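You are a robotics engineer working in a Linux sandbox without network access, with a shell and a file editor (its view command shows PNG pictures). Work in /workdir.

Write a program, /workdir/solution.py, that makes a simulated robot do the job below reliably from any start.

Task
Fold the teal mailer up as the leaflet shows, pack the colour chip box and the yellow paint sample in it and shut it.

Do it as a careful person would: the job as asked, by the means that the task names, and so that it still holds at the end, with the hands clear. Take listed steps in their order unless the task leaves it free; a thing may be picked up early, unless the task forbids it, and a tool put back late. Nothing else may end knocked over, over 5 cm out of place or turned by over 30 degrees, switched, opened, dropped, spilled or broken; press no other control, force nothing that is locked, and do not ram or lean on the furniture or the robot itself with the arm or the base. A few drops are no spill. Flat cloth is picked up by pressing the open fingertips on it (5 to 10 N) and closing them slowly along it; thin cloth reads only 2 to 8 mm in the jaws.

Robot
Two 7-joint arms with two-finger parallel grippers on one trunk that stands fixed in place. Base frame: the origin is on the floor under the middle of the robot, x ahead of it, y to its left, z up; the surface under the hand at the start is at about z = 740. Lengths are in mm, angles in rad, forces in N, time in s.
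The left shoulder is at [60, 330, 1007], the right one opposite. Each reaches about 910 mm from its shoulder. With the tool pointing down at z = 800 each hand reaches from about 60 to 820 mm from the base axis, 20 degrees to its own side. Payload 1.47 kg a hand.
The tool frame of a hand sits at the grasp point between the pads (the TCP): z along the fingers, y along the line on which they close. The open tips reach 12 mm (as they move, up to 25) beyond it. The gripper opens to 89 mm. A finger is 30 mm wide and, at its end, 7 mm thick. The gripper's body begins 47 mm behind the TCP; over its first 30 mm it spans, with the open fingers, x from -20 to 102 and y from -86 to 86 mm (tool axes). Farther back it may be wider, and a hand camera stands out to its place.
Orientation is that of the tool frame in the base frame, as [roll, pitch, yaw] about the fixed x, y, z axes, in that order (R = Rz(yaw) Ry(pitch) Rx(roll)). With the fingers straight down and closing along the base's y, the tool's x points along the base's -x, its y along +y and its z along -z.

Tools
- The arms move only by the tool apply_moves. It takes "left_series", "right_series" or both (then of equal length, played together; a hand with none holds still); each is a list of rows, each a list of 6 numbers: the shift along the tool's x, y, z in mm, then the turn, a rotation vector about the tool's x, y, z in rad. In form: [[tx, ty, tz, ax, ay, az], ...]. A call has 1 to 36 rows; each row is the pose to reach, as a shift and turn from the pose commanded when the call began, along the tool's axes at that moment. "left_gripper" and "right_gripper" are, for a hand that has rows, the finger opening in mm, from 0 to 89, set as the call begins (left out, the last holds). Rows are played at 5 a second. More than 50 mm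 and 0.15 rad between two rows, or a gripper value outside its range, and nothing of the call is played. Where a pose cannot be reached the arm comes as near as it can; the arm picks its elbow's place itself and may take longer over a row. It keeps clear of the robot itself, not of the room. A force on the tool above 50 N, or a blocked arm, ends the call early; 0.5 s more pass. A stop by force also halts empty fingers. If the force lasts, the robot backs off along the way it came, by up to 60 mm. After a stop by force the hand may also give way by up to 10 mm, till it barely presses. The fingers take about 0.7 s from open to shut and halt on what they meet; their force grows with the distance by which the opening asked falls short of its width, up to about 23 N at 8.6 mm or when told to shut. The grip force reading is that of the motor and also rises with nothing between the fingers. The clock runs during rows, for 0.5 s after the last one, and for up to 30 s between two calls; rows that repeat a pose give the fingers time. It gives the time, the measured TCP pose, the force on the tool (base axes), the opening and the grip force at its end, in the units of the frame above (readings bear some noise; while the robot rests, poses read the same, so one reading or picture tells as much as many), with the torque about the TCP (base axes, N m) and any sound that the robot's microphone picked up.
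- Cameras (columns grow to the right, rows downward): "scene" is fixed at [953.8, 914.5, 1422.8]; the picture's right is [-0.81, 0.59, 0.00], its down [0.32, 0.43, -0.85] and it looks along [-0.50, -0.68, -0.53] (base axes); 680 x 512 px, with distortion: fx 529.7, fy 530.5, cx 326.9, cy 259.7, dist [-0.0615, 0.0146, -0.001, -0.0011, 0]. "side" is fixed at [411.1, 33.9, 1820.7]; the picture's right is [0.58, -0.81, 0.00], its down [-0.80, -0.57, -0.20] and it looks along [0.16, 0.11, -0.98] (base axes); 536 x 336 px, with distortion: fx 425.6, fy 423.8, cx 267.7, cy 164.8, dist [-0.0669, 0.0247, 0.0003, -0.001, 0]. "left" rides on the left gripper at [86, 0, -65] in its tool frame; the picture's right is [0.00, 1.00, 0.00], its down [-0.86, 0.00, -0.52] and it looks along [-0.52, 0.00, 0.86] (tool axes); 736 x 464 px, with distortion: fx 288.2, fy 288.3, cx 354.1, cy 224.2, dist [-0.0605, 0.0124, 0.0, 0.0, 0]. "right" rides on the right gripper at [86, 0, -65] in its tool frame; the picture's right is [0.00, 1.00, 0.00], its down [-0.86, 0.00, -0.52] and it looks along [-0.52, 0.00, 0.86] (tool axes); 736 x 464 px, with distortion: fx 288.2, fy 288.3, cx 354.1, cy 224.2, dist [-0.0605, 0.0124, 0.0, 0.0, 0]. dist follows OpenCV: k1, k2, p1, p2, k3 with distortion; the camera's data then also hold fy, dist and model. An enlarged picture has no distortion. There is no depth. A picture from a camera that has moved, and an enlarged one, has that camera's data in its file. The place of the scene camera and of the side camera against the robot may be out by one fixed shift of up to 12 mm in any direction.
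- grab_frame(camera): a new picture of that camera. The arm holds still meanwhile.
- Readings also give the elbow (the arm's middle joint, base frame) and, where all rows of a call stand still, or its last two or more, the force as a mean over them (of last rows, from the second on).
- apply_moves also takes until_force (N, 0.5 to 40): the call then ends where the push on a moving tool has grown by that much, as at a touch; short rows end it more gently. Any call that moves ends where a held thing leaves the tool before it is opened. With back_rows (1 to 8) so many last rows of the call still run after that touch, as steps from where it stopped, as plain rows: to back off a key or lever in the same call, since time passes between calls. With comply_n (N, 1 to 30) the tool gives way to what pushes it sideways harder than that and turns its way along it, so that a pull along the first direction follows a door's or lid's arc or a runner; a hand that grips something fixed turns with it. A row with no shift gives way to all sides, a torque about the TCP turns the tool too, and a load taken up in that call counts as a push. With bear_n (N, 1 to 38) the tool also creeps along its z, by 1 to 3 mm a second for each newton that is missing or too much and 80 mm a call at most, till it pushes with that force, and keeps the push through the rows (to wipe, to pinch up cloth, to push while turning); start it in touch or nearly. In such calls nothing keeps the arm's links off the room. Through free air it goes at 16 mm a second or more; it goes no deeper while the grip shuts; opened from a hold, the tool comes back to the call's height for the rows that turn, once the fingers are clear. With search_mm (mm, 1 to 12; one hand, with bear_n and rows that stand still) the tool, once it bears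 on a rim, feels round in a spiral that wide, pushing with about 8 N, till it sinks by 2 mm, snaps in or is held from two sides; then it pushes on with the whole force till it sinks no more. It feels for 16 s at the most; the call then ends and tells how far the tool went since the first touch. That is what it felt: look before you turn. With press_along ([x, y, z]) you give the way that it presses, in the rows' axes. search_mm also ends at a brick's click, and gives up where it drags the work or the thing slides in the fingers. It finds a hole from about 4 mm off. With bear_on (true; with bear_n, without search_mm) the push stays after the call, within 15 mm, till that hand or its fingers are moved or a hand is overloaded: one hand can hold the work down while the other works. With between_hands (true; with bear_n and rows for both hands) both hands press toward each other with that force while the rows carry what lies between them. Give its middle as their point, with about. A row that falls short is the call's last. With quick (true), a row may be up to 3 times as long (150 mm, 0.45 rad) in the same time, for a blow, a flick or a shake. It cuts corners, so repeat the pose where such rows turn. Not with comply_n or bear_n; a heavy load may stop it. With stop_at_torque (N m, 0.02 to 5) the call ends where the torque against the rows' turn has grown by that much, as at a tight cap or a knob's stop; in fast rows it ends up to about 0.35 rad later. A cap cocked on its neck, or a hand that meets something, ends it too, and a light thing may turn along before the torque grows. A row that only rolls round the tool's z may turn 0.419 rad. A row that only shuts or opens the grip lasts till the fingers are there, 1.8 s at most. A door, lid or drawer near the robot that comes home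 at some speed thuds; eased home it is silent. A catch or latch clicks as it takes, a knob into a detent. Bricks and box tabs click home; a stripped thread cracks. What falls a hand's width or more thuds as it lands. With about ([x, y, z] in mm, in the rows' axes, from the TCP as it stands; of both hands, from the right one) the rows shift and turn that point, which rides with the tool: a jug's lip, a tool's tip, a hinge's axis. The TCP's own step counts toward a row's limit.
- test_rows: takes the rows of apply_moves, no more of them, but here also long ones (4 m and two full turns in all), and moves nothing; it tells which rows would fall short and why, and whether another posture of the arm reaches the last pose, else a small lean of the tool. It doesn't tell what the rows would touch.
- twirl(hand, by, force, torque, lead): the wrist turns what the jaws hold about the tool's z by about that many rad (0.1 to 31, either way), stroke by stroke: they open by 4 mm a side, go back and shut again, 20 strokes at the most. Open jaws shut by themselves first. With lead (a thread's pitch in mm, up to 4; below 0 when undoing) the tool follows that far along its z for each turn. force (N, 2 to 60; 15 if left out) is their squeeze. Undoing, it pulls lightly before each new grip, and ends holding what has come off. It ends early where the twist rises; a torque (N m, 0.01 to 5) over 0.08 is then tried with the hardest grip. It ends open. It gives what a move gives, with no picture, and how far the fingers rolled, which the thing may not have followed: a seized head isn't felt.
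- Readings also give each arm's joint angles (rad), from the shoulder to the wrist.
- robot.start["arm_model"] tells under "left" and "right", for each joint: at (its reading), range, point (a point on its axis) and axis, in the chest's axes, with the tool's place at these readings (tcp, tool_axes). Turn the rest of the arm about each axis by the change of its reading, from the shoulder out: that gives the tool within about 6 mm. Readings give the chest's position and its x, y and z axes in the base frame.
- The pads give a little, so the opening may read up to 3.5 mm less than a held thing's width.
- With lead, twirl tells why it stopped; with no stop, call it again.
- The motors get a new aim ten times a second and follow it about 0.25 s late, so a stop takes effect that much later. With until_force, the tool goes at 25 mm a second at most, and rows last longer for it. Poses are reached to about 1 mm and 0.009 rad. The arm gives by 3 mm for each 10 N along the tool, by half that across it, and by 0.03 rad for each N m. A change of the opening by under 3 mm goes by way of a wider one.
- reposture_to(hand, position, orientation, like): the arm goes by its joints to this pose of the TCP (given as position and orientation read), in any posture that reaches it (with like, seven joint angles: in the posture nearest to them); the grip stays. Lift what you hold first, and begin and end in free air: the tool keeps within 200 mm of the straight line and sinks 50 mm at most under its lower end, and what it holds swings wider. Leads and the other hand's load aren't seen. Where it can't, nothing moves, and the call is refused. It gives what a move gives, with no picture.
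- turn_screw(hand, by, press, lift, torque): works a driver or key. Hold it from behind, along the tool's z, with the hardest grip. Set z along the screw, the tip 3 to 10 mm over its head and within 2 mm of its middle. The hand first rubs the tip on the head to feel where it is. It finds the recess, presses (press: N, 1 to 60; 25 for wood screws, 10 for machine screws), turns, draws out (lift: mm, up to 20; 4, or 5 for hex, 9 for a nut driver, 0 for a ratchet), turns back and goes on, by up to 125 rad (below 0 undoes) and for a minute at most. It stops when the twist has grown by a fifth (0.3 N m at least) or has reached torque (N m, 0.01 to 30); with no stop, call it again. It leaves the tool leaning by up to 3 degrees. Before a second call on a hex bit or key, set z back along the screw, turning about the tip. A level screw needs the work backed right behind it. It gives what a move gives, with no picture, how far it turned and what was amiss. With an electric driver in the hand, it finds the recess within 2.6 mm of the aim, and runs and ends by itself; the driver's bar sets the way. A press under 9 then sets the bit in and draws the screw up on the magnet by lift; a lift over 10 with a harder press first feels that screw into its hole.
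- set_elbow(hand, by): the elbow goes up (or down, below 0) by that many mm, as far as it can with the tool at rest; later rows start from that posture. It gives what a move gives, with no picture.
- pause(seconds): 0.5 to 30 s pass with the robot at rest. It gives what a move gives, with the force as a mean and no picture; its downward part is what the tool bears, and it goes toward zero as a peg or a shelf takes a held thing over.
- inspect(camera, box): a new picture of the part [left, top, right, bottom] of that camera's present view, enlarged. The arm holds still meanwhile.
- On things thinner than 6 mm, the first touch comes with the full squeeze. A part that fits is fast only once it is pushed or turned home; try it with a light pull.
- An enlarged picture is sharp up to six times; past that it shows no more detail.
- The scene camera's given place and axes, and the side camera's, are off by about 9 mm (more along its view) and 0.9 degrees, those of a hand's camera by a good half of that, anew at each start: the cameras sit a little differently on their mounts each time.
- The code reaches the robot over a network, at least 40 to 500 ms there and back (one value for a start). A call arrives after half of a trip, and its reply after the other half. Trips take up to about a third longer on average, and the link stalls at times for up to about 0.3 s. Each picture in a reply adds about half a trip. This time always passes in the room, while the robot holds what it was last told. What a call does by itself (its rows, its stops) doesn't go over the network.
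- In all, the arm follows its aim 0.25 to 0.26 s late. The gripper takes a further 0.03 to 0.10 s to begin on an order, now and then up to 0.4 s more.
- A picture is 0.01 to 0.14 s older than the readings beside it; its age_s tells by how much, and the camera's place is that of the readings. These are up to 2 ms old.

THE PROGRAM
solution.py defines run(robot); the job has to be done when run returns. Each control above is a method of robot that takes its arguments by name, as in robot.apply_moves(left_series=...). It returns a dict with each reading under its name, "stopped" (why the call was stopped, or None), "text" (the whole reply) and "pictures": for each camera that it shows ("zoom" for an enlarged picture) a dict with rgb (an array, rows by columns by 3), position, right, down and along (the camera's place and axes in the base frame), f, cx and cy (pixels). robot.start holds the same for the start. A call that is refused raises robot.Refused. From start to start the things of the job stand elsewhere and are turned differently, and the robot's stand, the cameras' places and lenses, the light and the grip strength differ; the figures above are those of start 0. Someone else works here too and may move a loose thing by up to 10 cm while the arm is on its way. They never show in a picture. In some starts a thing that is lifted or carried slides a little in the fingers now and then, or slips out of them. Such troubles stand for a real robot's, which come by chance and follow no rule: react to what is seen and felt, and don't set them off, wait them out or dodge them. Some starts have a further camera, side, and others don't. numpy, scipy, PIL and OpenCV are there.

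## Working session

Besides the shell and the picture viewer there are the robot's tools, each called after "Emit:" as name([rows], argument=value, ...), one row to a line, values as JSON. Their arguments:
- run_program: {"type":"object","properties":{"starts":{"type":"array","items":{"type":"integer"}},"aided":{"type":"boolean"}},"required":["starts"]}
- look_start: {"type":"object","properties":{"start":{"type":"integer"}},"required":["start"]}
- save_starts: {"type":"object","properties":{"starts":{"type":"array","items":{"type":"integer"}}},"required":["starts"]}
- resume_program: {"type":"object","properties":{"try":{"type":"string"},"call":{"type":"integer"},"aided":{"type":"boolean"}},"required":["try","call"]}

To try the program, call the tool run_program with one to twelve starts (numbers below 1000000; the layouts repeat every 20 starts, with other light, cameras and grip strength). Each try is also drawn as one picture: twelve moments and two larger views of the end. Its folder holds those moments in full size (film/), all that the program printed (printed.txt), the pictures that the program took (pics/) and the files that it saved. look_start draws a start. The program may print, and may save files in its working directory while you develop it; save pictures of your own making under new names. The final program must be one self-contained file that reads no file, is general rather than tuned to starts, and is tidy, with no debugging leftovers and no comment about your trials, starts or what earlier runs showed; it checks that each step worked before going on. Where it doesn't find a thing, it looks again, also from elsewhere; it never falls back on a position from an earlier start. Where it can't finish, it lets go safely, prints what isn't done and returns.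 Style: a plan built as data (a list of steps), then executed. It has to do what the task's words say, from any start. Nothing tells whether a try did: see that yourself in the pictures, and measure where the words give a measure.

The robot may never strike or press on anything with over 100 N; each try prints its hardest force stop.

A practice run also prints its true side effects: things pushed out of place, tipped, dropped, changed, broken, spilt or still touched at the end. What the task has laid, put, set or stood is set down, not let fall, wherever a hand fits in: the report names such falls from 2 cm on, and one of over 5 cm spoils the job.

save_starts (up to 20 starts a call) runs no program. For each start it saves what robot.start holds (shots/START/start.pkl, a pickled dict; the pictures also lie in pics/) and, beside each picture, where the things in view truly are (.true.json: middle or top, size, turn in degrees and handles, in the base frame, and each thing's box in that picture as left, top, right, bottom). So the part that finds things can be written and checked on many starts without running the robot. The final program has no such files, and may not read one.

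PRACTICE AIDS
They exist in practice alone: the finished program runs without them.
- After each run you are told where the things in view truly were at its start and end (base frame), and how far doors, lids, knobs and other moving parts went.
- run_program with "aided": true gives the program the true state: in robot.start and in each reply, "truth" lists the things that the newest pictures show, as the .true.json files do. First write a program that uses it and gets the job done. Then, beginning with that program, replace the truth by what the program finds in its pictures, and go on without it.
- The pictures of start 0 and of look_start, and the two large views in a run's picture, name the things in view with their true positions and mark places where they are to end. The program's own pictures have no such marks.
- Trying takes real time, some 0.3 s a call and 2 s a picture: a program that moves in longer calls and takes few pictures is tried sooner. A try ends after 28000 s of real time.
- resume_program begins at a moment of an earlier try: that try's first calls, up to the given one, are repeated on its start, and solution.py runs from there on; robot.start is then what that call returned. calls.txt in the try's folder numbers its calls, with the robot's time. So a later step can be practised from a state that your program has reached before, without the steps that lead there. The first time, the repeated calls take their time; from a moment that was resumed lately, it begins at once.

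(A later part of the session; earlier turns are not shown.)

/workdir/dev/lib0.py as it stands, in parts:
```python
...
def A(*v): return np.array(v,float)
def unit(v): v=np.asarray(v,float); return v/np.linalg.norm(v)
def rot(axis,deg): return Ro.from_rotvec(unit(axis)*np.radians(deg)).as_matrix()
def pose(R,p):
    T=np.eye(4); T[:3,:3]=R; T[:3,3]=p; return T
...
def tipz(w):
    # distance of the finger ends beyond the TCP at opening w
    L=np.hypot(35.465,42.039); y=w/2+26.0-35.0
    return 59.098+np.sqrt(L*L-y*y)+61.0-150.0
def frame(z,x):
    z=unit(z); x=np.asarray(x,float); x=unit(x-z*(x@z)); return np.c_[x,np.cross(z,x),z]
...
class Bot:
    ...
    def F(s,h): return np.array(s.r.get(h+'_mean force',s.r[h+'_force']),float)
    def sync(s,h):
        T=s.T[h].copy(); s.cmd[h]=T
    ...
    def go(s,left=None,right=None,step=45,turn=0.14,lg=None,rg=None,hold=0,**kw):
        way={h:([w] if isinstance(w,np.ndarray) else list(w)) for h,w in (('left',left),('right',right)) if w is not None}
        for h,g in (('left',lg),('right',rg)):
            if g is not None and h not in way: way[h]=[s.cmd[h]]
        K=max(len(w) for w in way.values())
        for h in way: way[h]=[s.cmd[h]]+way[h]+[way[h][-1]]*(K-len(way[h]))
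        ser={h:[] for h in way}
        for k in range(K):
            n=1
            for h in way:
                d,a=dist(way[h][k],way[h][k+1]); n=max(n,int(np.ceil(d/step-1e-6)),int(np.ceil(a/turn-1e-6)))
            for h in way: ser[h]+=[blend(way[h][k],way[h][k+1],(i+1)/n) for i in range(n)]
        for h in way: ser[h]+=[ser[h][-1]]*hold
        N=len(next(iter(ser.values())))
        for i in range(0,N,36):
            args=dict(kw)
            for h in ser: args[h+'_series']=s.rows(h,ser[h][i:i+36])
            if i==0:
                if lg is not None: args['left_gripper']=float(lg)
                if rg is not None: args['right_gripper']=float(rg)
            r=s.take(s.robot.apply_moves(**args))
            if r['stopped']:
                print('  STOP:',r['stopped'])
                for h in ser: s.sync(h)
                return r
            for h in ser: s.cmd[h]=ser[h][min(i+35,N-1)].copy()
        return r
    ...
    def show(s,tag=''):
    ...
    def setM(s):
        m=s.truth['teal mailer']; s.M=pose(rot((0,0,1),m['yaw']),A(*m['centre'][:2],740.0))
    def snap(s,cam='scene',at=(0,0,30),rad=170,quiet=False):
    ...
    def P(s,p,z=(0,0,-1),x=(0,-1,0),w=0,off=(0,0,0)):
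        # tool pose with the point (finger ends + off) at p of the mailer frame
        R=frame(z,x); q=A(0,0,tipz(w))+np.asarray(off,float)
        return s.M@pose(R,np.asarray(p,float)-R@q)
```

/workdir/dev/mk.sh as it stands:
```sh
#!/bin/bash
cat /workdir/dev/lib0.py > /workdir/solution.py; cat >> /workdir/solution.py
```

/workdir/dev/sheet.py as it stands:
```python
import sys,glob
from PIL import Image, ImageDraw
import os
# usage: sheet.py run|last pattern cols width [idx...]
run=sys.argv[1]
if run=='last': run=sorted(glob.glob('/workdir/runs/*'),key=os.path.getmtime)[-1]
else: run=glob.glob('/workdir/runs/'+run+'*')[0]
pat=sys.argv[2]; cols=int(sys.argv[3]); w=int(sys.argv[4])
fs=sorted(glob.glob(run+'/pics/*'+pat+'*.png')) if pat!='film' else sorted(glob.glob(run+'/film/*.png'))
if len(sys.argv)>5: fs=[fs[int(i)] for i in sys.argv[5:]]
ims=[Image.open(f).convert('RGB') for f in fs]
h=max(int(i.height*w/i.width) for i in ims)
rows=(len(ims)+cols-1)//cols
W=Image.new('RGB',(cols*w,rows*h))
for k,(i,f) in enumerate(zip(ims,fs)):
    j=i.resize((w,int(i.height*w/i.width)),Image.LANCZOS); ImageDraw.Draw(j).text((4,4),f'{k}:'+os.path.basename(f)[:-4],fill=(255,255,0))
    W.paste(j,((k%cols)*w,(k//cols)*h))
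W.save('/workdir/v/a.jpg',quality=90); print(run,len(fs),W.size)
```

```bash
cd /workdir; cat > dev/p.sh <<'EOF'
#!/bin/bash
d=$(ls -dt /workdir/runs/* | head -1); echo $d; grep -v -E '^(left_|right_|chest|time_s)' $d/printed.txt | cut -c1-260
EOF
chmod +x dev/p.sh; dev/p.sh; python3 dev/sheet.py last zoom 3 500
```

```text
/workdir/runs/004_start13
[above] t=2.5 | L tip[-31.1   0.9  61.3] e[-1.1  0.9  1.3] F[-0.1  0.3 -0.1] w0.1 | R tip[218.7  28.3  59.7] e[-0.4  0.3 -0.3] F[ 0.2 -0.3  0.2] w0.1
[near] t=3.6 | L tip[-30.1   0.1  16.3] e[-0.1 -0.   1.3] F[0.6 0.2 0.2] w0.1 | R tip[218.2  28.2   9.9] e[-0.8  0.2 -0.1] F[0.2 0.6 0.6] w0.1
  STOP: stopped in row 6 (left hand): the force on the tool changed by as much as was asked; the commanded pose now lies on the row's line, as far along as the tool got
[Ltouch] t=5.5 | L tip[-29.8   0.6   6.5] e[0. 0. 0.] F[-0.  -0.7  1.1] w0.1 | R tip[218.3  28.    9.9] e[-0.7 -0.  -0.1] F[-0.2 -0.3  0. ] w0.1
left joints allow a turn about the tool's z of: [1.92, -6.283]
stopped in row 6 (left hand): the force on the tool changed by as much as was asked; the commanded pose now lies on the row's line, as far along as the tool got
  STOP: stopped in row 7 (right hand): the force on the tool changed by as much as was asked; the commanded pose now lies on the row's line, as far along as the tool got
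[Rtouch] t=7.6 | L tip[-29.8   0.1   6.8] e[ 0.  -0.5  0.3] F[0.4 0.9 1.8] w0.1 | R tip[218.4  28.4   0. ] e[0. 0. 0.] F[ 0.4  0.5 -0.3] w0.1
[rest] t=9.0 | L tip[-29.8   0.    6.9] e[ 0.  -0.5  0.4] F[-0.2 -0.2  1.4] w0.1 | R tip[218.4  28.2   0. ] e[ 0.1 -0.1  0. ] F[-0.1  0.2  0.3] w0.1
[bear] t=10.7 | L tip[-27.    1.2   5.7] e[ 2.7  0.7 -0.8] F[-3.  -1.7  8.6] w0.1 | R tip[218.4  28.1   0.1] e[ 0.  -0.2  0.1] F[ 0.2 -0.   0.1] w0.1
      BASE [2.5 1.2 1. ] yaw -71.0 tilt 0
[up] t=12.1 | L tip[-27.    1.3   5.7] e[0.  0.1 0. ] F[-3.4 -1.9 10.6] w0.1 | R tip[218.4  28.1   0.1] e[-0.6  0.1 -0.5] F[-0.2 -0.1  0. ] w0.1
  STOP: stopped in row 8 (right hand): the force on the tool changed by as much as was asked; the commanded pose now lies on the row's line, as far along as the tool got
[edge] t=14.2 | L tip[-26.9   1.3   5.7] e[0.1 0.1 0. ] F[-2.4 -1.6 11.1] w0.1 | R tip[213.3  28.2   2.5] e[0. 0. 0.] F[-1.4 -0.8  2.6] w0.1
[rest] t=15.7 | L tip[-26.9   1.4   5.7] e[0.2 0.2 0. ] F[-3.4 -2.2 10.6] w0.1 | R tip[213.3  28.2   2.5] e[0. 0. 0.] F[-0.8 -0.8  3. ] w0.1
[a2] t=17.1 | L tip[-26.9   1.4   5.7] e[0.2 0.2 0. ] F[-3.4 -2.2 10.8] w0.1 | R tip[213.6  27.6   5.2] e[ 1.2 -0.4 -1.6] F[-0.1 -0.3 -0. ] w0.1
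[a5] t=18.6 | L tip[-26.7   1.4   5.7] e[0.3 0.2 0. ] F[-3.4 -2.  10.7] w0.1 | R tip[213.5  27.5  10.8] e[ 1.5 -0.5 -2.4] F[-0.2 -0.3 -0.1] w0.1
      BASE [2.9 2.2 1. ] yaw -71.0 tilt 0
[a10] t=20.4 | L tip[-26.7   1.4   5.6] e[ 0.3  0.2 -0.1] F[-3.2 -2.1 11.5] w0.1 | R tip[211.7  28.5  22. ] e[ 1.1  0.4 -1.8] F[-0.1 -0.  -0.1] w0.1
[a15] t=22.0 | L tip[-26.7   1.5   5.7] e[0.3 0.3 0. ] F[-3.4 -2.6 11.5] w0.1 | R tip[210.3  28.3  32.8] e[ 2.   0.3 -1.4] F[ 0.1  0.3 -0.1] w0.1
      BASE [2.9 2.2 1. ] yaw -71.0 tilt 0
[a20] t=23.9 | L tip[-26.6   1.5   5.7] e[0.4 0.3 0. ] F[-3.7 -2.2 11.1] w0.1 | R tip[207.   28.3  42.3] e[ 1.9  0.3 -2.1] F[ 0.1  0.1 -0. ] w0.1
[a30] t=26.1 | L tip[-26.6   1.6   5.7] e[0.4 0.4 0. ] F[-3.5 -2.3 11.1] w0.1 | R tip[197.3  27.7  61.8] e[ 1.2 -0.3 -1.9] F[ 0.1 -0.  -0.1] w0.1
      BASE [2.9 2.2 1. ] yaw -71.0 tilt 0
[off] t=27.8 | L tip[-26.6   1.6   5.6] e[ 0.4  0.4 -0.1] F[-2.7 -2.4 10.9] w0.1 | R tip[237.9  28.1  68. ] e[ 0.9  0.1 -2. ] F[0.2 0.2 0. ] w0.1
      BASE [2.9 2.2 1. ] yaw -71.0 tilt 0
/workdir/runs/004_start13 5 (1500, 754)
```

View /workdir/v/a.jpg

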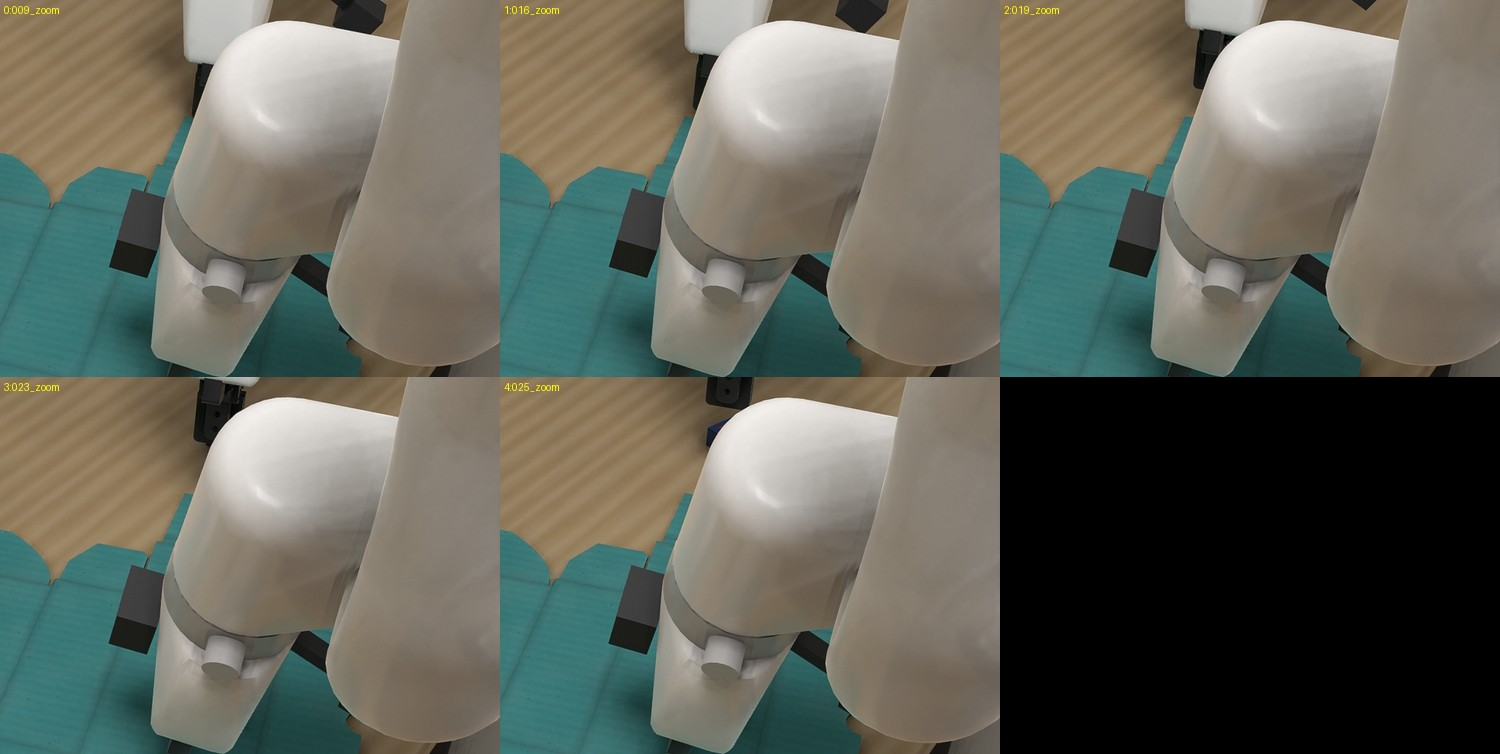

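```bash
cd /workdir; dev/mk.sh <<'EOF'
def run(robot):
    b=Bot(robot); b.setM(); out=[]
    def probe(ax,a,w):
        R0=frame((0,0,-1),(0,-1,0))@rot(ax,a)
        n=R0.T@A(0,0,-1)
        h=abs(n[0])*16+abs(n[1])*(w/2+7)+n[2]*tipz(w)
        T=lambda z: b.M@pose(R0,A(190,110,h+z)-A(*(R0@A(0,0,25))[:2],0))
        b.go(right=T(25),rg=w); b.go(right=T(7))
        b.go(right=T(-10),step=2,until_force=2.5)
        c=b.cmd['right'].copy(); c[2,3]-=1.0
        b.go(right=c,hold=3)
        Tm=b.T['right']; n=Tm[:3,:3].T@A(0,0,-1); F=b.F('right'); tq=np.array(b.r['right_wrist_torque'])
        out.append((ax,a,w,n,Tm[2,3]-740,F,tq))
        log.append(f"{ax} {a} w{w} n={np.round(n,3).tolist()} h={Tm[2,3]-740:.1f} Fz={F[2]:.1f}")
        c[2,3]+=25; b.go(right=c); b.sync('right')
    log=[]
    import io,contextlib
    with contextlib.redirect_stdout(io.StringIO()):
        for a in (0,5,10,20,30,45,55): probe((1,0,0),-a,0)
        for a in (5,10,20,30,45,60): probe((0,1,0),a,0) if 0 else probe((0,1,0),-a,0)
        for w in (30,60,89): probe((1,0,0),0,w)
    print('\n'.join(log)); pickle.dump(out,open('probe.pkl','wb'))
EOF
python3 - <<'EOF'
import sys; sys.path.insert(0,'/workdir/dev')
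from lib0 import *
print(frame((0,0,-1),(0,-1,0))@rot((1,0,0),-30)); print(frame((0,0,-1),(0,-1,0))@rot((0,1,0),-30))
EOF
```

```text
[[ 0.  -0.9 -0.5]
 [-1.   0.   0. ]
 [ 0.   0.5 -0.9]]
[[ 0.  -1.   0. ]
 [-0.9  0.   0.5]
 [-0.5  0.  -0.9]]
```

```bash
cd /workdir; python3 - <<'EOF'
s=open('solution.py').read()
s=s.replace("R0=frame((0,0,-1),(0,-1,0))@rot(ax,a)","R0=frame((0,0,-1),(0,-1,0) if ax[0] else (-1,0,0))@rot(ax,a)")
s=s.replace("probe((0,1,0),a,0) if 0 else probe((0,1,0),-a,0)","probe((0,1,0),a,0)")
s=s.replace("b.go(right=T(25),rg=w)","b.go(right=T(40),rg=w)")
open('solution.py','w').write(s)
EOF
```

```text
(no output)
```

Emit:
run_program(starts=[13], aided=true)

```text
start 13: the program ran to its end; ended at 113 s after 80 calls; force stops 0; side effects: none; picture: runs/005_start13/film.png
truly, at the start (base frame, mm): teal mailer middle [468.0, 28.0, 741.0], turned -71.0 degrees; colour chip box middle [564.0, -233.0, 748.0], turned 162.0 degrees; teal mailer inside top [472.0, 29.0, 743.0], turned -71.0 degrees; yellow paint sample middle [507.0, 280.0, 750.0], turned 15.0 degrees; teal mailer left inner wall middle [410.0, 196.0, 741.0], turned to -0.0 degrees (shut 90.0, open 0.0); teal mailer right front ear middle [427.0, -95.0, 741.0], turned to -0.0 degrees (shut 90.0, open 0.0); teal mailer left wall top middle [421.0, 166.0, 741.0], turned to -0.0 degrees (shut 90.0, open 0.0); teal mailer left back ear middle [510.0, 151.0, 741.0], turned to 0.0 degrees (shut 90.0, open 0.0); teal mailer right wall top middle [516.0, -110.0, 741.0], turned to -0.0 degrees (shut 90.0, open 0.0); teal mailer right inner wall middle [527.0, -140.0, 741.0], turned to -0.0 degrees (shut 90.0, open 0.0); teal mailer left outer wall middle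 [431.0, 135.0, 741.0], turned to -0.0 degrees (shut 90.0, open 0.0); teal mailer right outer wall middle [506.0, -79.0, 741.0], turned to -0.0 degrees (shut 90.0, open 0.0); teal mailer left lid wing middle [589.0, 169.0, 741.0], turned to 0.0 degrees (shut 90.0, open 0.0); teal mailer front wall middle [392.0, 1.0, 741.0], turned to 0.0 degrees (shut 90.0, open 0.0); teal mailer left front ear middle [360.0, 98.0, 741.0], turned to -0.0 degrees (shut 90.0, open 0.0); teal mailer right back ear middle [577.0, -43.0, 741.0], turned to 0.0 degrees (shut 90.0, open 0.0)
truly, at the end (base frame, mm): teal mailer middle [468.0, 28.0, 741.0], turned -71.0 degrees; colour chip box middle [564.0, -233.0, 748.0], turned 162.0 degrees; teal mailer inside top [472.0, 29.0, 743.0], turned -71.0 degrees; yellow paint sample middle [507.0, 280.0, 750.0], turned 15.0 degrees; teal mailer right back ear middle [577.0, -43.0, 741.0], turned to 0.0 degrees (shut 90.0, open 0.0); teal mailer right lid wing middle [651.0, -8.0, 741.0], turned to 0.0 degrees (shut 90.0, open 0.0); teal mailer right inner wall middle [527.0, -140.0, 741.0], turned to -0.0 degrees (shut 90.0, open 0.0); teal mailer right wall top middle [516.0, -110.0, 741.0], turned to -0.0 degrees (shut 90.0, open 0.0); teal mailer right outer wall middle [506.0, -79.0, 741.0], turned to -0.0 degrees (shut 90.0, open 0.0); teal mailer back wall middle [545.0, 55.0, 741.0], turned to -0.0 degrees (shut 90.0, open 0.0); teal mailer lid middle [620.0, 81.0, 741.0], turned to -0.0 degrees (shut 90.0, open 0.0); teal mailer right front ear middle [427.0, -95.0, 741.0], turned to -0.0 degrees (shut 90.0, open 0.0); teal mailer tuck flap middle [691.0, 106.0, 741.0], turned to -0.0 degrees (shut 90.0, open 0.0); teal mailer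 left inner wall middle [410.0, 196.0, 741.0], turned to -0.0 degrees (shut 90.0, open 0.0); teal mailer left wall top middle [421.0, 166.0, 741.0], turned to -0.0 degrees (shut 90.0, open 0.0); teal mailer left back ear middle [510.0, 151.0, 741.0], turned to 0.0 degrees (shut 90.0, open 0.0)
truly, parts that move: teal mailer left inner wall turns from 90 (shut) to 0 (open) degrees: -0 at the start, -0 to -0 on the way, -0 at the end; teal mailer right front ear turns from 90 (shut) to 0 (open) degrees: -0 at the start, -0 to -0 on the way, -0 at the end; teal mailer left wall top turns from 90 (shut) to 0 (open) degrees: -0 at the start, -0 to -0 on the way, -0 at the end; teal mailer left back ear turns from 90 (shut) to 0 (open) degrees: 0 at the start, 0 to 0 on the way, 0 at the end; teal mailer right wall top turns from 90 (shut) to 0 (open) degrees: -0 at the start, -0 to -0 on the way, -0 at the end; teal mailer right inner wall turns from 90 (shut) to 0 (open) degrees: -0 at the start, -0 to -0 on the way, -0 at the end; teal mailer left outer wall turns from 90 (shut) to 0 (open) degrees: -0 at the start, -0 to -0 on the way, -0 at the end; teal mailer right outer wall turns from 90 (shut) to 0 (open) degrees: -0 at the start, -0 to -0 on the way, -0 at the end
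(1, 0, 0) 0 w0 n=[0.0, 0.001, 1.0] h=24.3 Fz=2.1
(1, 0, 0) -5 w0 n=[-0.0, -0.088, 0.996] h=24.7 Fz=2.2
(1, 0, 0) -10 w0 n=[0.005, -0.171, 0.985] h=24.6 Fz=2.0
(1, 0, 0) -20 w0 n=[-0.0, -0.345, 0.938] h=24.2 Fz=2.8
(1, 0, 0) -30 w0 n=[0.002, -0.5, 0.866] h=23.5 Fz=2.3
(1, 0, 0) -45 w0 n=[-0.002, -0.706, 0.708] h=20.9 Fz=2.4
(1, 0, 0) -55 w0 n=[0.0, -0.82, 0.572] h=20.0 Fz=2.2
(0, 1, 0) 5 w0 n=[-0.089, -0.005, 0.996] h=25.8 Fz=2.4
(0, 1, 0) 10 w0 n=[-0.175, -0.002, 0.985] h=26.4 Fz=2.0
(0, 1, 0) 20 w0 n=[-0.34, 0.004, 0.94] h=27.9 Fz=2.2
(0, 1, 0) 30 w0 n=[-0.501, -0.001, 0.865] h=28.6 Fz=2.3
(0, 1, 0) 45 w0 n=[-0.707, -0.004, 0.707] h=28.0 Fz=2.1
(0, 1, 0) 60 w0 n=[-0.869, -0.001, 0.495] h=25.0 Fz=2.6
(1, 0, 0) 0 w30 n=[0.0, 0.0, 1.0] h=25.0 Fz=2.0
(1, 0, 0) 0 w60 n=[0.0, -0.0, 1.0] h=21.1 Fz=2.1
(1, 0, 0) 0 w89 n=[0.0, -0.001, 1.0] h=12.1 Fz=2.3
```

```bash
cd /workdir; sed -i 's/np.sqrt(L\*L-y\*y)+61.0-150.0/np.sqrt(L*L-y*y)+60.9-150.0/' dev/lib0.py; python3 -c "
import sys; sys.path.insert(0,'dev')
from lib0 import *
print([tipz(w) for w in (0,30,60,89)])"
dev/mk.sh <<'EOF'
def run(robot):
    b=Bot(robot); b.setM()
    zl=unit((0.4,0.0,-1))
    L=lambda z: b.P((-30,0,z),z=zl,x=(0,-1,0),off=(0,4,0))
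    R=lambda x,z,y=-28: b.P((x+15,y,z),x=(-1,0,0))
    b.go(left=L(60),right=R(212,60),lg=0,rg=0)
    b.go(left=L(8),right=R(212,5)); b.sync('left'); b.sync('right')
    b.go(left=L(-2),right=R(210,-0.3),hold=2); b.show('down')
    for x in (205,204,203,202): b.go(right=R(x,-0.3),hold=2); b.show(f'x{x}')
    x0=202; z0=-0.3
    for a in (2,5,10,15,20,30):
        t=np.radians(a); b.go(right=R(83+(x0-83)*np.cos(t),z0+(x0-83)*np.sin(t)),step=4,hold=2); b.show(f'a{a}')
        if a in (5,15,30): b.snap(at=(120,0,20))
    b.go(right=R(230,70),hold=2); b.show('off'); b.snap(at=(120,0,20))
EOF
```

```text
[np.float64(24.257042988243), np.float64(24.67014780855058), np.float64(20.83149039757157), np.float64(12.007448294401598)]
```

Emit:
run_program(starts=[9], aided=true)

```text
start 9: the program ran to its end; ended at 31 s after 18 calls; force stops 0; side effects: sample box is still touched; picture: runs/006_start9/film.png
truly, at the start (base frame, mm): teal mailer middle [504.0, 56.0, 741.0], turned -100.0 degrees; colour chip box middle [534.0, -185.0, 748.0], turned -107.0 degrees; teal mailer inside top [508.0, 55.0, 743.0], turned -100.0 degrees; yellow paint sample middle [611.0, 310.0, 750.0], turned 91.0 degrees; teal mailer left inner wall middle [536.0, 231.0, 741.0], turned to -0.0 degrees (shut 90.0, open 0.0); teal mailer left wall top middle [531.0, 199.0, 741.0], turned to -0.0 degrees (shut 90.0, open 0.0); teal mailer left front ear middle [445.0, 171.0, 741.0], turned to -0.0 degrees (shut 90.0, open 0.0); teal mailer right inner wall middle [472.0, -119.0, 741.0], turned to -0.0 degrees (shut 90.0, open 0.0); teal mailer left outer wall middle [525.0, 167.0, 741.0], turned to -0.0 degrees (shut 90.0, open 0.0); teal mailer right wall top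 middle [478.0, -87.0, 741.0], turned to -0.0 degrees (shut 90.0, open 0.0); teal mailer right outer wall middle [484.0, -55.0, 741.0], turned to -0.0 degrees (shut 90.0, open 0.0); teal mailer right front ear middle [407.0, -30.0, 741.0], turned to -0.0 degrees (shut 90.0, open 0.0); teal mailer right back ear middle [564.0, -59.0, 741.0], turned to 0.0 degrees (shut 90.0, open 0.0); teal mailer left back ear middle [601.0, 142.0, 741.0], turned to 0.0 degrees (shut 90.0, open 0.0); teal mailer front wall middle [425.0, 71.0, 741.0], turned to 0.0 degrees (shut 90.0, open 0.0); teal mailer right lid wing middle [645.0, -65.0, 741.0], turned to 0.0 degrees (shut 90.0, open 0.0)
truly, at the end (base frame, mm): teal mailer middle [506.0, 57.0, 741.0], turned -101.0 degrees; colour chip box middle [534.0, -185.0, 748.0], turned -107.0 degrees; teal mailer inside top [510.0, 56.0, 743.0], turned -101.0 degrees; yellow paint sample middle [611.0, 310.0, 750.0], turned 91.0 degrees; teal mailer left outer wall middle [527.0, 168.0, 742.0], turned to 0.0 degrees (shut 90.0, open 0.0); teal mailer front wall middle [427.0, 72.0, 742.0], turned to 0.0 degrees (shut 90.0, open 0.0); teal mailer back wall middle [586.0, 42.0, 741.0], turned to 0.0 degrees (shut 90.0, open 0.0); teal mailer left front ear middle [447.0, 173.0, 742.0], turned to 0.0 degrees (shut 90.0, open 0.0); teal mailer left back ear middle [603.0, 143.0, 742.0], turned to 0.0 degrees (shut 90.0, open 0.0); teal mailer left wall top middle [533.0, 201.0, 742.0], turned to -0.0 degrees (shut 90.0, open 0.0); teal mailer right inner wall middle [473.0, -118.0, 743.0], turned to 0.1 degrees (shut 90.0, open 0.0); teal mailer right wall top middle [479.0, -86.0, 742.0], turned to -0.0 degrees (shut 90.0, open 0.0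); teal mailer left inner wall middle [539.0, 232.0, 742.0], turned to -0.0 degrees (shut 90.0, open 0.0); teal mailer right outer wall middle [485.0, -54.0, 742.0], turned to 0.8 degrees (shut 90.0, open 0.0); teal mailer right front ear middle [409.0, -29.0, 742.0], turned to 0.0 degrees (shut 90.0, open 0.0); teal mailer right back ear middle [566.0, -58.0, 742.0], turned to 0.0 degrees (shut 90.0, open 0.0)
truly, parts that move: teal mailer left inner wall turns from 90 (shut) to 0 (open) degrees: -0 at the start, -0 to -0 on the way, -0 at the end; teal mailer left wall top turns from 90 (shut) to 0 (open) degrees: -0 at the start, -0 to -0 on the way, -0 at the end; teal mailer left front ear turns from 90 (shut) to 0 (open) degrees: -0 at the start, -0 to -0 on the way, 0 at the end; teal mailer right inner wall turns from 90 (shut) to 0 (open) degrees: -0 at the start, -0 to 8.9 on the way, 0.1 at the end; teal mailer left outer wall turns from 90 (shut) to 0 (open) degrees: -0 at the start, -0 to -0 on the way, 0 at the end; teal mailer right wall top turns from 90 (shut) to 0 (open) degrees: -0 at the start, -0 to 9.7 on the way, -0 at the end; teal mailer right outer wall turns from 90 (shut) to 0 (open) degrees: -0 at the start, -0 to 10.1 on the way, 0.8 at the end; teal mailer right front ear turns from 90 (shut) to 0 (open) degrees: -0 at the start, -0 to -0 on the way, 0 at the end
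[down] t=6.5 | L tip[-26.6   0.4   3.5] e[-0.4  0.4  4. ] F[-1.1 -3.3  8.7] w0.0 | R tip[225.5 -27.7   0.2] e[0.5 0.2 0.5] F[-0.6  0.1  0.8] w0.0
[x205] t=8.1 | L tip[-26.7   0.8   3.5] e[-0.5  0.7  4. ] F[-1.3 -3.3  9.1] w0.0 | R tip[221.  -28.4   0.2] e[ 1.1 -0.3  0.5] F[ 0.8 -1.   0.7] w0.0
[x204] t=9.8 | L tip[-26.7   1.1   3.7] e[-0.5  1.   4.2] F[-1.2 -2.8  8.7] w0.0 | R tip[220.8 -28.    0.2] e[1.7 0.  0.5] F[ 4.1 -0.7  0.9] w0.0
[x203] t=11.4 | L tip[-26.7   1.1   3.7] e[-0.5  1.   4.2] F[-1.4 -2.5  8.5] w0.0 | R tip[220.8 -28.    0.2] e[2.7 0.  0.5] F[ 4.2 -0.8  1.3] w0.0
[x202] t=13.1 | L tip[-27.4   1.8   3.7] e[-1.2  1.7  4.2] F[-2.1 -1.7  8.6] w0.0 | R tip[219.8 -27.6   0.1] e[2.7 0.4 0.4] F[ 5.9 -0.6  1.9] w0.0
[a2] t=14.9 | L tip[-27.5   1.9   3.7] e[-1.3  1.8  4.2] F[-2.3 -1.7  8.5] w0.0 | R tip[219.2 -27.9   3.3] e[ 2.2  0.1 -0.5] F[ 4.5 -0.4  0.1] w0.0
[a5] t=16.8 | L tip[-27.6   2.    3.7] e[-1.4  1.9  4.2] F[-2.3 -1.7  8.5] w0.0 | R tip[219.  -28.3   8.9] e[ 2.3 -0.3 -1.1] F[5.  0.3 0. ] w0.0
      right inner wall=1; right wall top=2; right outer wall=3; BASE [-1.3  1.8  1. ] yaw -101.0 tilt 0
[a10] t=19.5 | L tip[-27.7   2.    3.7] e[-1.5  1.9  4.2] F[-2.7 -1.6  8.6] w0.0 | R tip[217.2 -28.4  20. ] e[ 1.9 -0.4 -0.3] F[4.8 0.4 0.2] w0.0
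[a15] t=21.5 | L tip[-27.8   2.2   3.8] e[-1.5  2.   4.3] F[-2.4 -1.4  7.9] w0.0 | R tip[214.6 -28.4  30.7] e[ 1.5 -0.4  0.2] F[4.1 0.2 0.1] w0.0
      right inner wall=7; right wall top=8; right outer wall=7; BASE [-1.3  1.8  1. ] yaw -101.0 tilt 0
[a20] t=24.4 | L tip[-27.8   2.2   3.8] e[-1.5  2.   4.3] F[-2.3 -1.5  8.7] w0.0 | R tip[211.4 -28.1  40.6] e[ 1.5 -0.1  0.2] F[ 2.5 -0.6  0.1] w0.0
[a30] t=27.0 | L tip[-27.8   2.2   3.8] e[-1.5  2.   4.3] F[-2.3 -1.2  8.5] w0.0 | R tip[200.5 -28.6  59.2] e[-0.5 -0.6  0. ] F[-0.2 -0.1  0.1] w0.0
      right outer wall=1; BASE [-1.3  1.8  1. ] yaw -101.0 tilt 0
[off] t=29.6 | L tip[-27.7   2.2   3.8] e[-1.4  2.1  4.3] F[-2.1 -1.2  8.4] w0.0 | R tip[243.9 -29.3  70.1] e[-1.1 -1.3  0.1] F[ 0.   0.  -0.1] w0.0
      right outer wall=1; BASE [-1.3  1.8  1. ] yaw -101.0 tilt 0
```

```bash
cd /workdir; python3 dev/sheet.py last zoom 4 400
```

```text
/workdir/runs/006_start9 4 (1600, 301)
```

View /workdir/v/a.jpg

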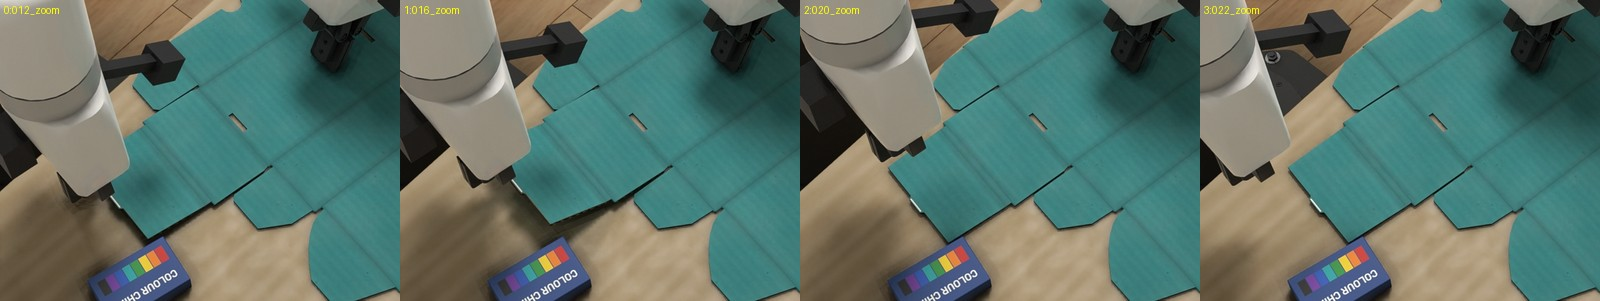

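```bash
cd /workdir; cat >> dev/lib0.py <<'EOF'
def cs(a): return np.cos(np.radians(a)),np.sin(np.radians(a))
EOF
dev/mk.sh <<'EOF'
def run(robot):
    b=Bot(robot); b.setM()
    L=lambda z: b.P((-150,0,z),x=(-1,0,0),w=80)
    R=lambda y,z,x=40: b.P((x,y-15,z),x=(0,-1,0))
    b.go(left=L(60),right=R(-115,60),lg=80,rg=0)
    b.go(left=L(8),right=R(-115,5)); b.sync('left'); b.sync('right')
    b.go(left=L(-4),right=R(-113,-0.3),hold=2); b.show('down')
    b.go(right=R(-107.8,-0.3),hold=2); b.show('in')
    def edge(a):
        c,s=cs(a); return R(-51.5-56.3*c,-0.3+56.3*s)
    def face(a,r=48):
        c,s=cs(a); return R(-51.5-r*c-1.5*s,1.5+r*s-1.5*c)
    for a0,a in ((0,10),(10,20),(20,30),(30,45),(45,60)):
        b.go(right=[edge(k) for k in range(a0+5,a+1,5)],hold=2); b.show(f'a{a}')
    b.snap(at=(0,-60,20))
    b.go(right=R(-120,45),hold=2); b.snap(at=(0,-60,20))
    b.go(right=[R(-120,10)]+[R(-105,10)])
    for a in (75,90,110,130,150,170):
        b.go(right=[face(k) for k in range(40,a+1,5)],hold=3); b.show(f'f{a}'); b.snap(at=(0,-60,20))
        b.go(right=[face(k) for k in range(a,19,-10)],hold=2); b.snap(at=(0,-60,20))
    robot.pause(seconds=20); b.snap(at=(0,-60,20))
EOF
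```

```text
(no output)
```

Emit:
run_program(starts=[9], aided=true)

```text
start 9: the program ran to its end; ended at 105 s after 39 calls; force stops 0; side effects: none; picture: runs/007_start9/film.png
truly, at the start (base frame, mm): teal mailer middle [504.0, 56.0, 741.0], turned -100.0 degrees; colour chip box middle [534.0, -185.0, 748.0], turned -107.0 degrees; teal mailer inside top [508.0, 55.0, 743.0], turned -100.0 degrees; yellow paint sample middle [611.0, 310.0, 750.0], turned 91.0 degrees; teal mailer left inner wall middle [536.0, 231.0, 741.0], turned to -0.0 degrees (shut 90.0, open 0.0); teal mailer left wall top middle [531.0, 199.0, 741.0], turned to -0.0 degrees (shut 90.0, open 0.0); teal mailer left front ear middle [445.0, 171.0, 741.0], turned to -0.0 degrees (shut 90.0, open 0.0); teal mailer right inner wall middle [472.0, -119.0, 741.0], turned to -0.0 degrees (shut 90.0, open 0.0); teal mailer left outer wall middle [525.0, 167.0, 741.0], turned to -0.0 degrees (shut 90.0, open 0.0); teal mailer right wall top middle [478.0, -87.0, 741.0], turned to -0.0 degrees (shut 90.0, open 0.0); teal mailer right outer wall middle [484.0, -55.0, 741.0], turned to -0.0 degrees (shut 90.0, open 0.0); teal mailer right front ear middle [407.0, -30.0, 741.0], turned to -0.0 degrees (shut 90.0, open 0.0); teal mailer right back ear middle [564.0, -59.0, 741.0], turned to 0.0 degrees (shut 90.0, open 0.0); teal mailer left back ear middle [601.0, 142.0, 741.0], turned to 0.0 degrees (shut 90.0, open 0.0); teal mailer front wall middle [425.0, 71.0, 741.0], turned to 0.0 degrees (shut 90.0, open 0.0); teal mailer right lid wing middle [645.0, -65.0, 741.0], turned to 0.0 degrees (shut 90.0, open 0.0)
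truly, at the end (base frame, mm): teal mailer middle [504.0, 56.0, 741.0], turned -100.0 degrees; colour chip box middle [534.0, -185.0, 748.0], turned -107.0 degrees; teal mailer inside top [508.0, 55.0, 743.0], turned -100.0 degrees; yellow paint sample middle [611.0, 310.0, 750.0], turned 91.0 degrees; teal mailer right front ear middle [407.0, -30.0, 741.0], turned to -0.0 degrees (shut 90.0, open 0.0); teal mailer left inner wall middle [536.0, 231.0, 741.0], turned to -0.0 degrees (shut 90.0, open 0.0); teal mailer left wall top middle [531.0, 199.0, 741.0], turned to -0.0 degrees (shut 90.0, open 0.0); teal mailer left outer wall middle [525.0, 167.0, 741.0], turned to -0.0 degrees (shut 90.0, open 0.0); teal mailer right outer wall middle [484.0, -55.0, 741.0], turned to -0.0 degrees (shut 90.0, open 0.0); teal mailer left front ear middle [445.0, 171.0, 741.0], turned to -0.0 degrees (shut 90.0, open 0.0); teal mailer front wall middle [425.0, 71.0, 741.0], turned to 0.0 degrees (shut 90.0, open 0.0); teal mailer right wall top middle [478.0, -87.0, 741.0], turned to -0.0 degrees (shut 90.0, open 0.0); teal mailer right inner wall middle [472.0, -119.0, 741.0], turned to -0.0 degrees (shut 90.0, open 0.0); teal mailer left back ear middle [601.0, 142.0, 741.0], turned to 0.0 degrees (shut 90.0, open 0.0); teal mailer right back ear middle [564.0, -59.0, 741.0], turned to 0.0 degrees (shut 90.0, open 0.0); teal mailer back wall middle [584.0, 41.0, 741.0], turned to -0.0 degrees (shut 90.0, open 0.0)
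truly, parts that move: teal mailer left inner wall turns from 90 (shut) to 0 (open) degrees: -0 at the start, -0 to -0 on the way, -0 at the end; teal mailer left wall top turns from 90 (shut) to 0 (open) degrees: -0 at the start, -0 to -0 on the way, -0 at the end; teal mailer left front ear turns from 90 (shut) to 0 (open) degrees: -0 at the start, -0 to -0 on the way, -0 at the end; teal mailer right inner wall turns from 90 (shut) to 0 (open) degrees: -0 at the start, -0 to -0 on the way, -0 at the end; teal mailer left outer wall turns from 90 (shut) to 0 (open) degrees: -0 at the start, -0 to -0 on the way, -0 at the end; teal mailer right wall top turns from 90 (shut) to 0 (open) degrees: -0 at the start, -0 to -0 on the way, -0 at the end; teal mailer right outer wall turns from 90 (shut) to 0 (open) degrees: -0 at the start, -0 to -0 on the way, -0 at the end; teal mailer right front ear turns from 90 (shut) to 0 (open) degrees: -0 at the start, -0 to -0 on the way, -0 at the end
 e[51.5 31.4 73.7] F[-0.2 -0.1 -0.2] w0.0
[in] t=7.0 | L tip[-163.9  -27.1  105.8] e[-13.9 -27.1 109.9] F[-0.   0.   0.1] w79.9 | R tip[ 90.3 -91.5  73.7] e[50.3 31.3 74. ] F[ 0.  -0.1  0.2] w0.0
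[a10] t=8.8 | L tip[-163.9  -27.1  105.7] e[-13.9 -27.1 109.8] F[-0.1 -0.2  0.1] w79.9 | R tip[ 90.3 -90.2  83.7] e[50.2 31.7 74.3] F[-0.1  0.2 -0.1] w0.0
[a20] t=10.7 | L tip[-163.9  -27.1  105.7] e[-13.9 -27.1 109.8] F[-0.  -0.1  0.1] w79.9 | R tip[ 90.6 -87.7  93.5] e[50.5 31.7 74.6] F[0.3 0.3 0.1] w0.0
[a30] t=12.5 | L tip[-163.9  -27.1  105.7] e[-13.9 -27.1 109.8] F[ 0.3 -0.1 -0. ] w79.9 | R tip[ 89.4 -83.8 101.7] e[49.3 31.5 73.9] F[ 0.2 -0.3 -0.1] w0.0
[a45] t=14.5 | L tip[-163.9  -27.1  105.7] e[-13.9 -27.1 109.8] F[ 0.2 -0.   0.4] w79.9 | R tip[ 90.4 -74.5 113.8] e[50.3 31.8 74.3] F[-0.1  0.1  0.2] w0.0
[a60] t=16.6 | L tip[-163.9  -27.1  105.7] e[-13.9 -27.1 109.8] F[-0.2 -0.3  0.2] w79.9 | R tip[ 88.7 -63.5 122.5] e[48.6 31.2 74.1] F[-0.1  0.1  0.6] w0.0
      BASE [0. 0. 1.] yaw -100.0 tilt 0
      BASE [0. 0. 1.] yaw -100.0 tilt 0
[f75] t=24.4 | L tip[-163.9  -27.1  105.7] e[-13.9 -27.1 109.8] F[ 0.2 -0.1  0.2] w79.9 | R tip[ 87.9 -49.3 121.9] e[47.9 31.  74.5] F[-0.1  0.2  0.3] w0.0
      BASE [0. 0. 1.] yaw -100.0 tilt 0
      BASE [0. 0. 1.] yaw -100.0 tilt 0
[f90] t=32.3 | L tip[-163.9  -27.1  105.7] e[-13.9 -27.1 109.8] F[-0.2  0.2 -0.1] w79.9 | R tip[ 87.6 -37.3 123.2] e[47.6 30.6 73.7] F[ 0.4 -0.   0.1] w0.0
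      BASE [0. 0. 1.] yaw -100.0 tilt 0
      BASE [0. 0. 1.] yaw -100.0 tilt 0
[f110] t=41.5 | L tip[-163.9  -27.1  105.7] e[-13.9 -27.1 109.8] F[0.1 0.1 0.1] w79.9 | R tip[ 85.8 -20.5 121.6] e[45.8 31.  74.5] F[ 0.   0.  -0.1] w0.0
      BASE [0. 0. 1.] yaw -100.0 tilt 0
      BASE [0. 0. 1.] yaw -100.0 tilt 0
[f130] t=51.9 | L tip[-163.9  -27.1  105.7] e[-13.9 -27.1 109.8] F[-0.1  0.3 -0.1] w79.9 | R tip[ 85.8  -5.2 113.1] e[45.8 31.5 73.9] F[ 0.2  0.4 -0.1] w0.0
      BASE [0. 0. 1.] yaw -100.0 tilt 0
      BASE [0. 0. 1.] yaw -100.0 tilt 0
[f150] t=63.6 | L tip[-163.9  -27.1  105.7] e[-13.9 -27.1 109.8] F[ 0.  -0.1 -0.2] w79.9 | R tip[ 84.8   5.3 100.9] e[44.8 30.9 74.1] F[-0.2 -0.5  0. ] w0.0
      BASE [0. 0. 1.] yaw -100.0 tilt 0
      BASE [0. 0. 1.] yaw -100.0 tilt 0
[f170] t=76.5 | L tip[-163.9  -27.1  105.7] e[-13.9 -27.1 109.8] F[0. 0. 0.] w79.9 | R tip[85.1 11.8 85.1] e[45.1 31.2 73.8] F[-0.2  0.  -0.1] w0.0
      BASE [0. 0. 1.] yaw -100.0 tilt 0
      BASE [0. 0. 1.] yaw -100.0 tilt 0
      BASE [0. 0. 1.] yaw -100.0 tilt 0
```

```bash
cd /workdir; dev/p.sh | head -5; python3 dev/sheet.py last film 3 500 1 2 11
```

```text
/workdir/runs/007_start9
[down] t=5.3 | L tip[-163.9  -27.1  105.8] e[-13.9 -27.1 109.9] F[-0.5  0.   0. ] w79.9 | R tip[ 91.6 -96.6  73.4] e[51.5 31.4 73.7] F[-0.2 -0.1 -0.2] w0.0
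[in] t=7.0 | L tip[-163.9  -27.1  105.8] e[-13.9 -27.1 109.9] F[-0.   0.   0.1] w79.9 | R tip[ 90.3 -91.5  73.7] e[50.3 31.3 74. ] F[ 0.  -0.1  0.2] w0.0
[a10] t=8.8 | L tip[-163.9  -27.1  105.7] e[-13.9 -27.1 109.8] F[-0.1 -0.2  0.1] w79.9 | R tip[ 90.3 -90.2  83.7] e[50.2 31.7 74.3] F[-0.1  0.2 -0.1] w0.0
[a20] t=10.7 | L tip[-163.9  -27.1  105.7] e[-13.9 -27.1 109.8] F[-0.  -0.1  0.1] w79.9 | R tip[ 90.6 -87.7  93.5] e[50.5 31.7 74.6] F[0.3 0.3 0.1] w0.0
/workdir/runs/007_start9 3 (1500, 312)
```

View /workdir/v/a.jpg

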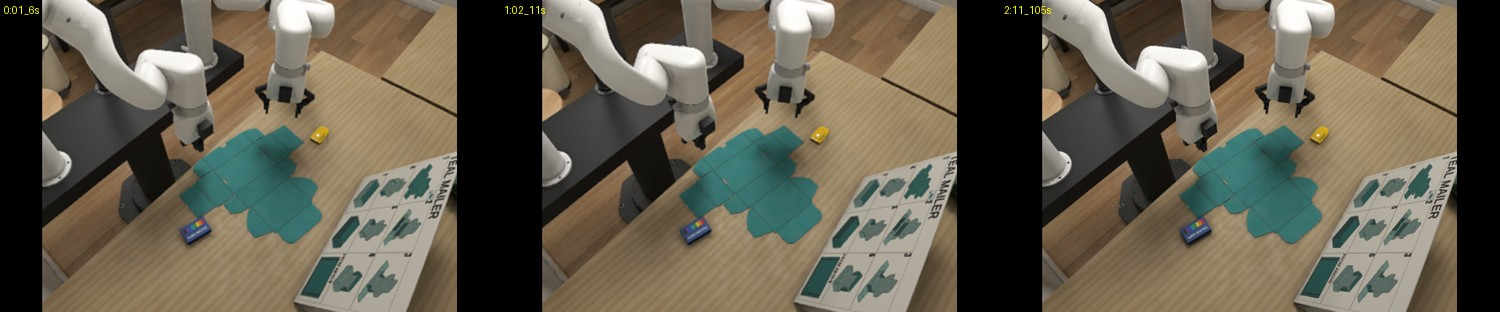

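```bash
cd /workdir; python3 - <<'EOF'
s=open('dev/lib0.py').read()
s=s.replace("""            if r['stopped']:
                print('  STOP:',r['stopped'])""","""            for ln in r['text'].split('\\n'):
                if not ln.startswith(('left_','right_','chest','time_s','stopped','truth')) and 'allow a turn' not in ln:
                    print('  NOTE:',ln[:200])
                    if 'out of reach' in ln: raise SystemExit
            if r['stopped']:
                print('  STOP:',r['stopped'][:70])""")
open('dev/lib0.py','w').write(s)
t=open('solution.py').read()
t=t[t.index('def run(robot)'):]
t=t.replace("b.P((-150,0,z),x=(-1,0,0),w=80)","b.P((-150,0,z),x=(0,-1,0),w=80)")
open('solution.py','w').write(s+t)
EOF
```

```text
(no output)
```

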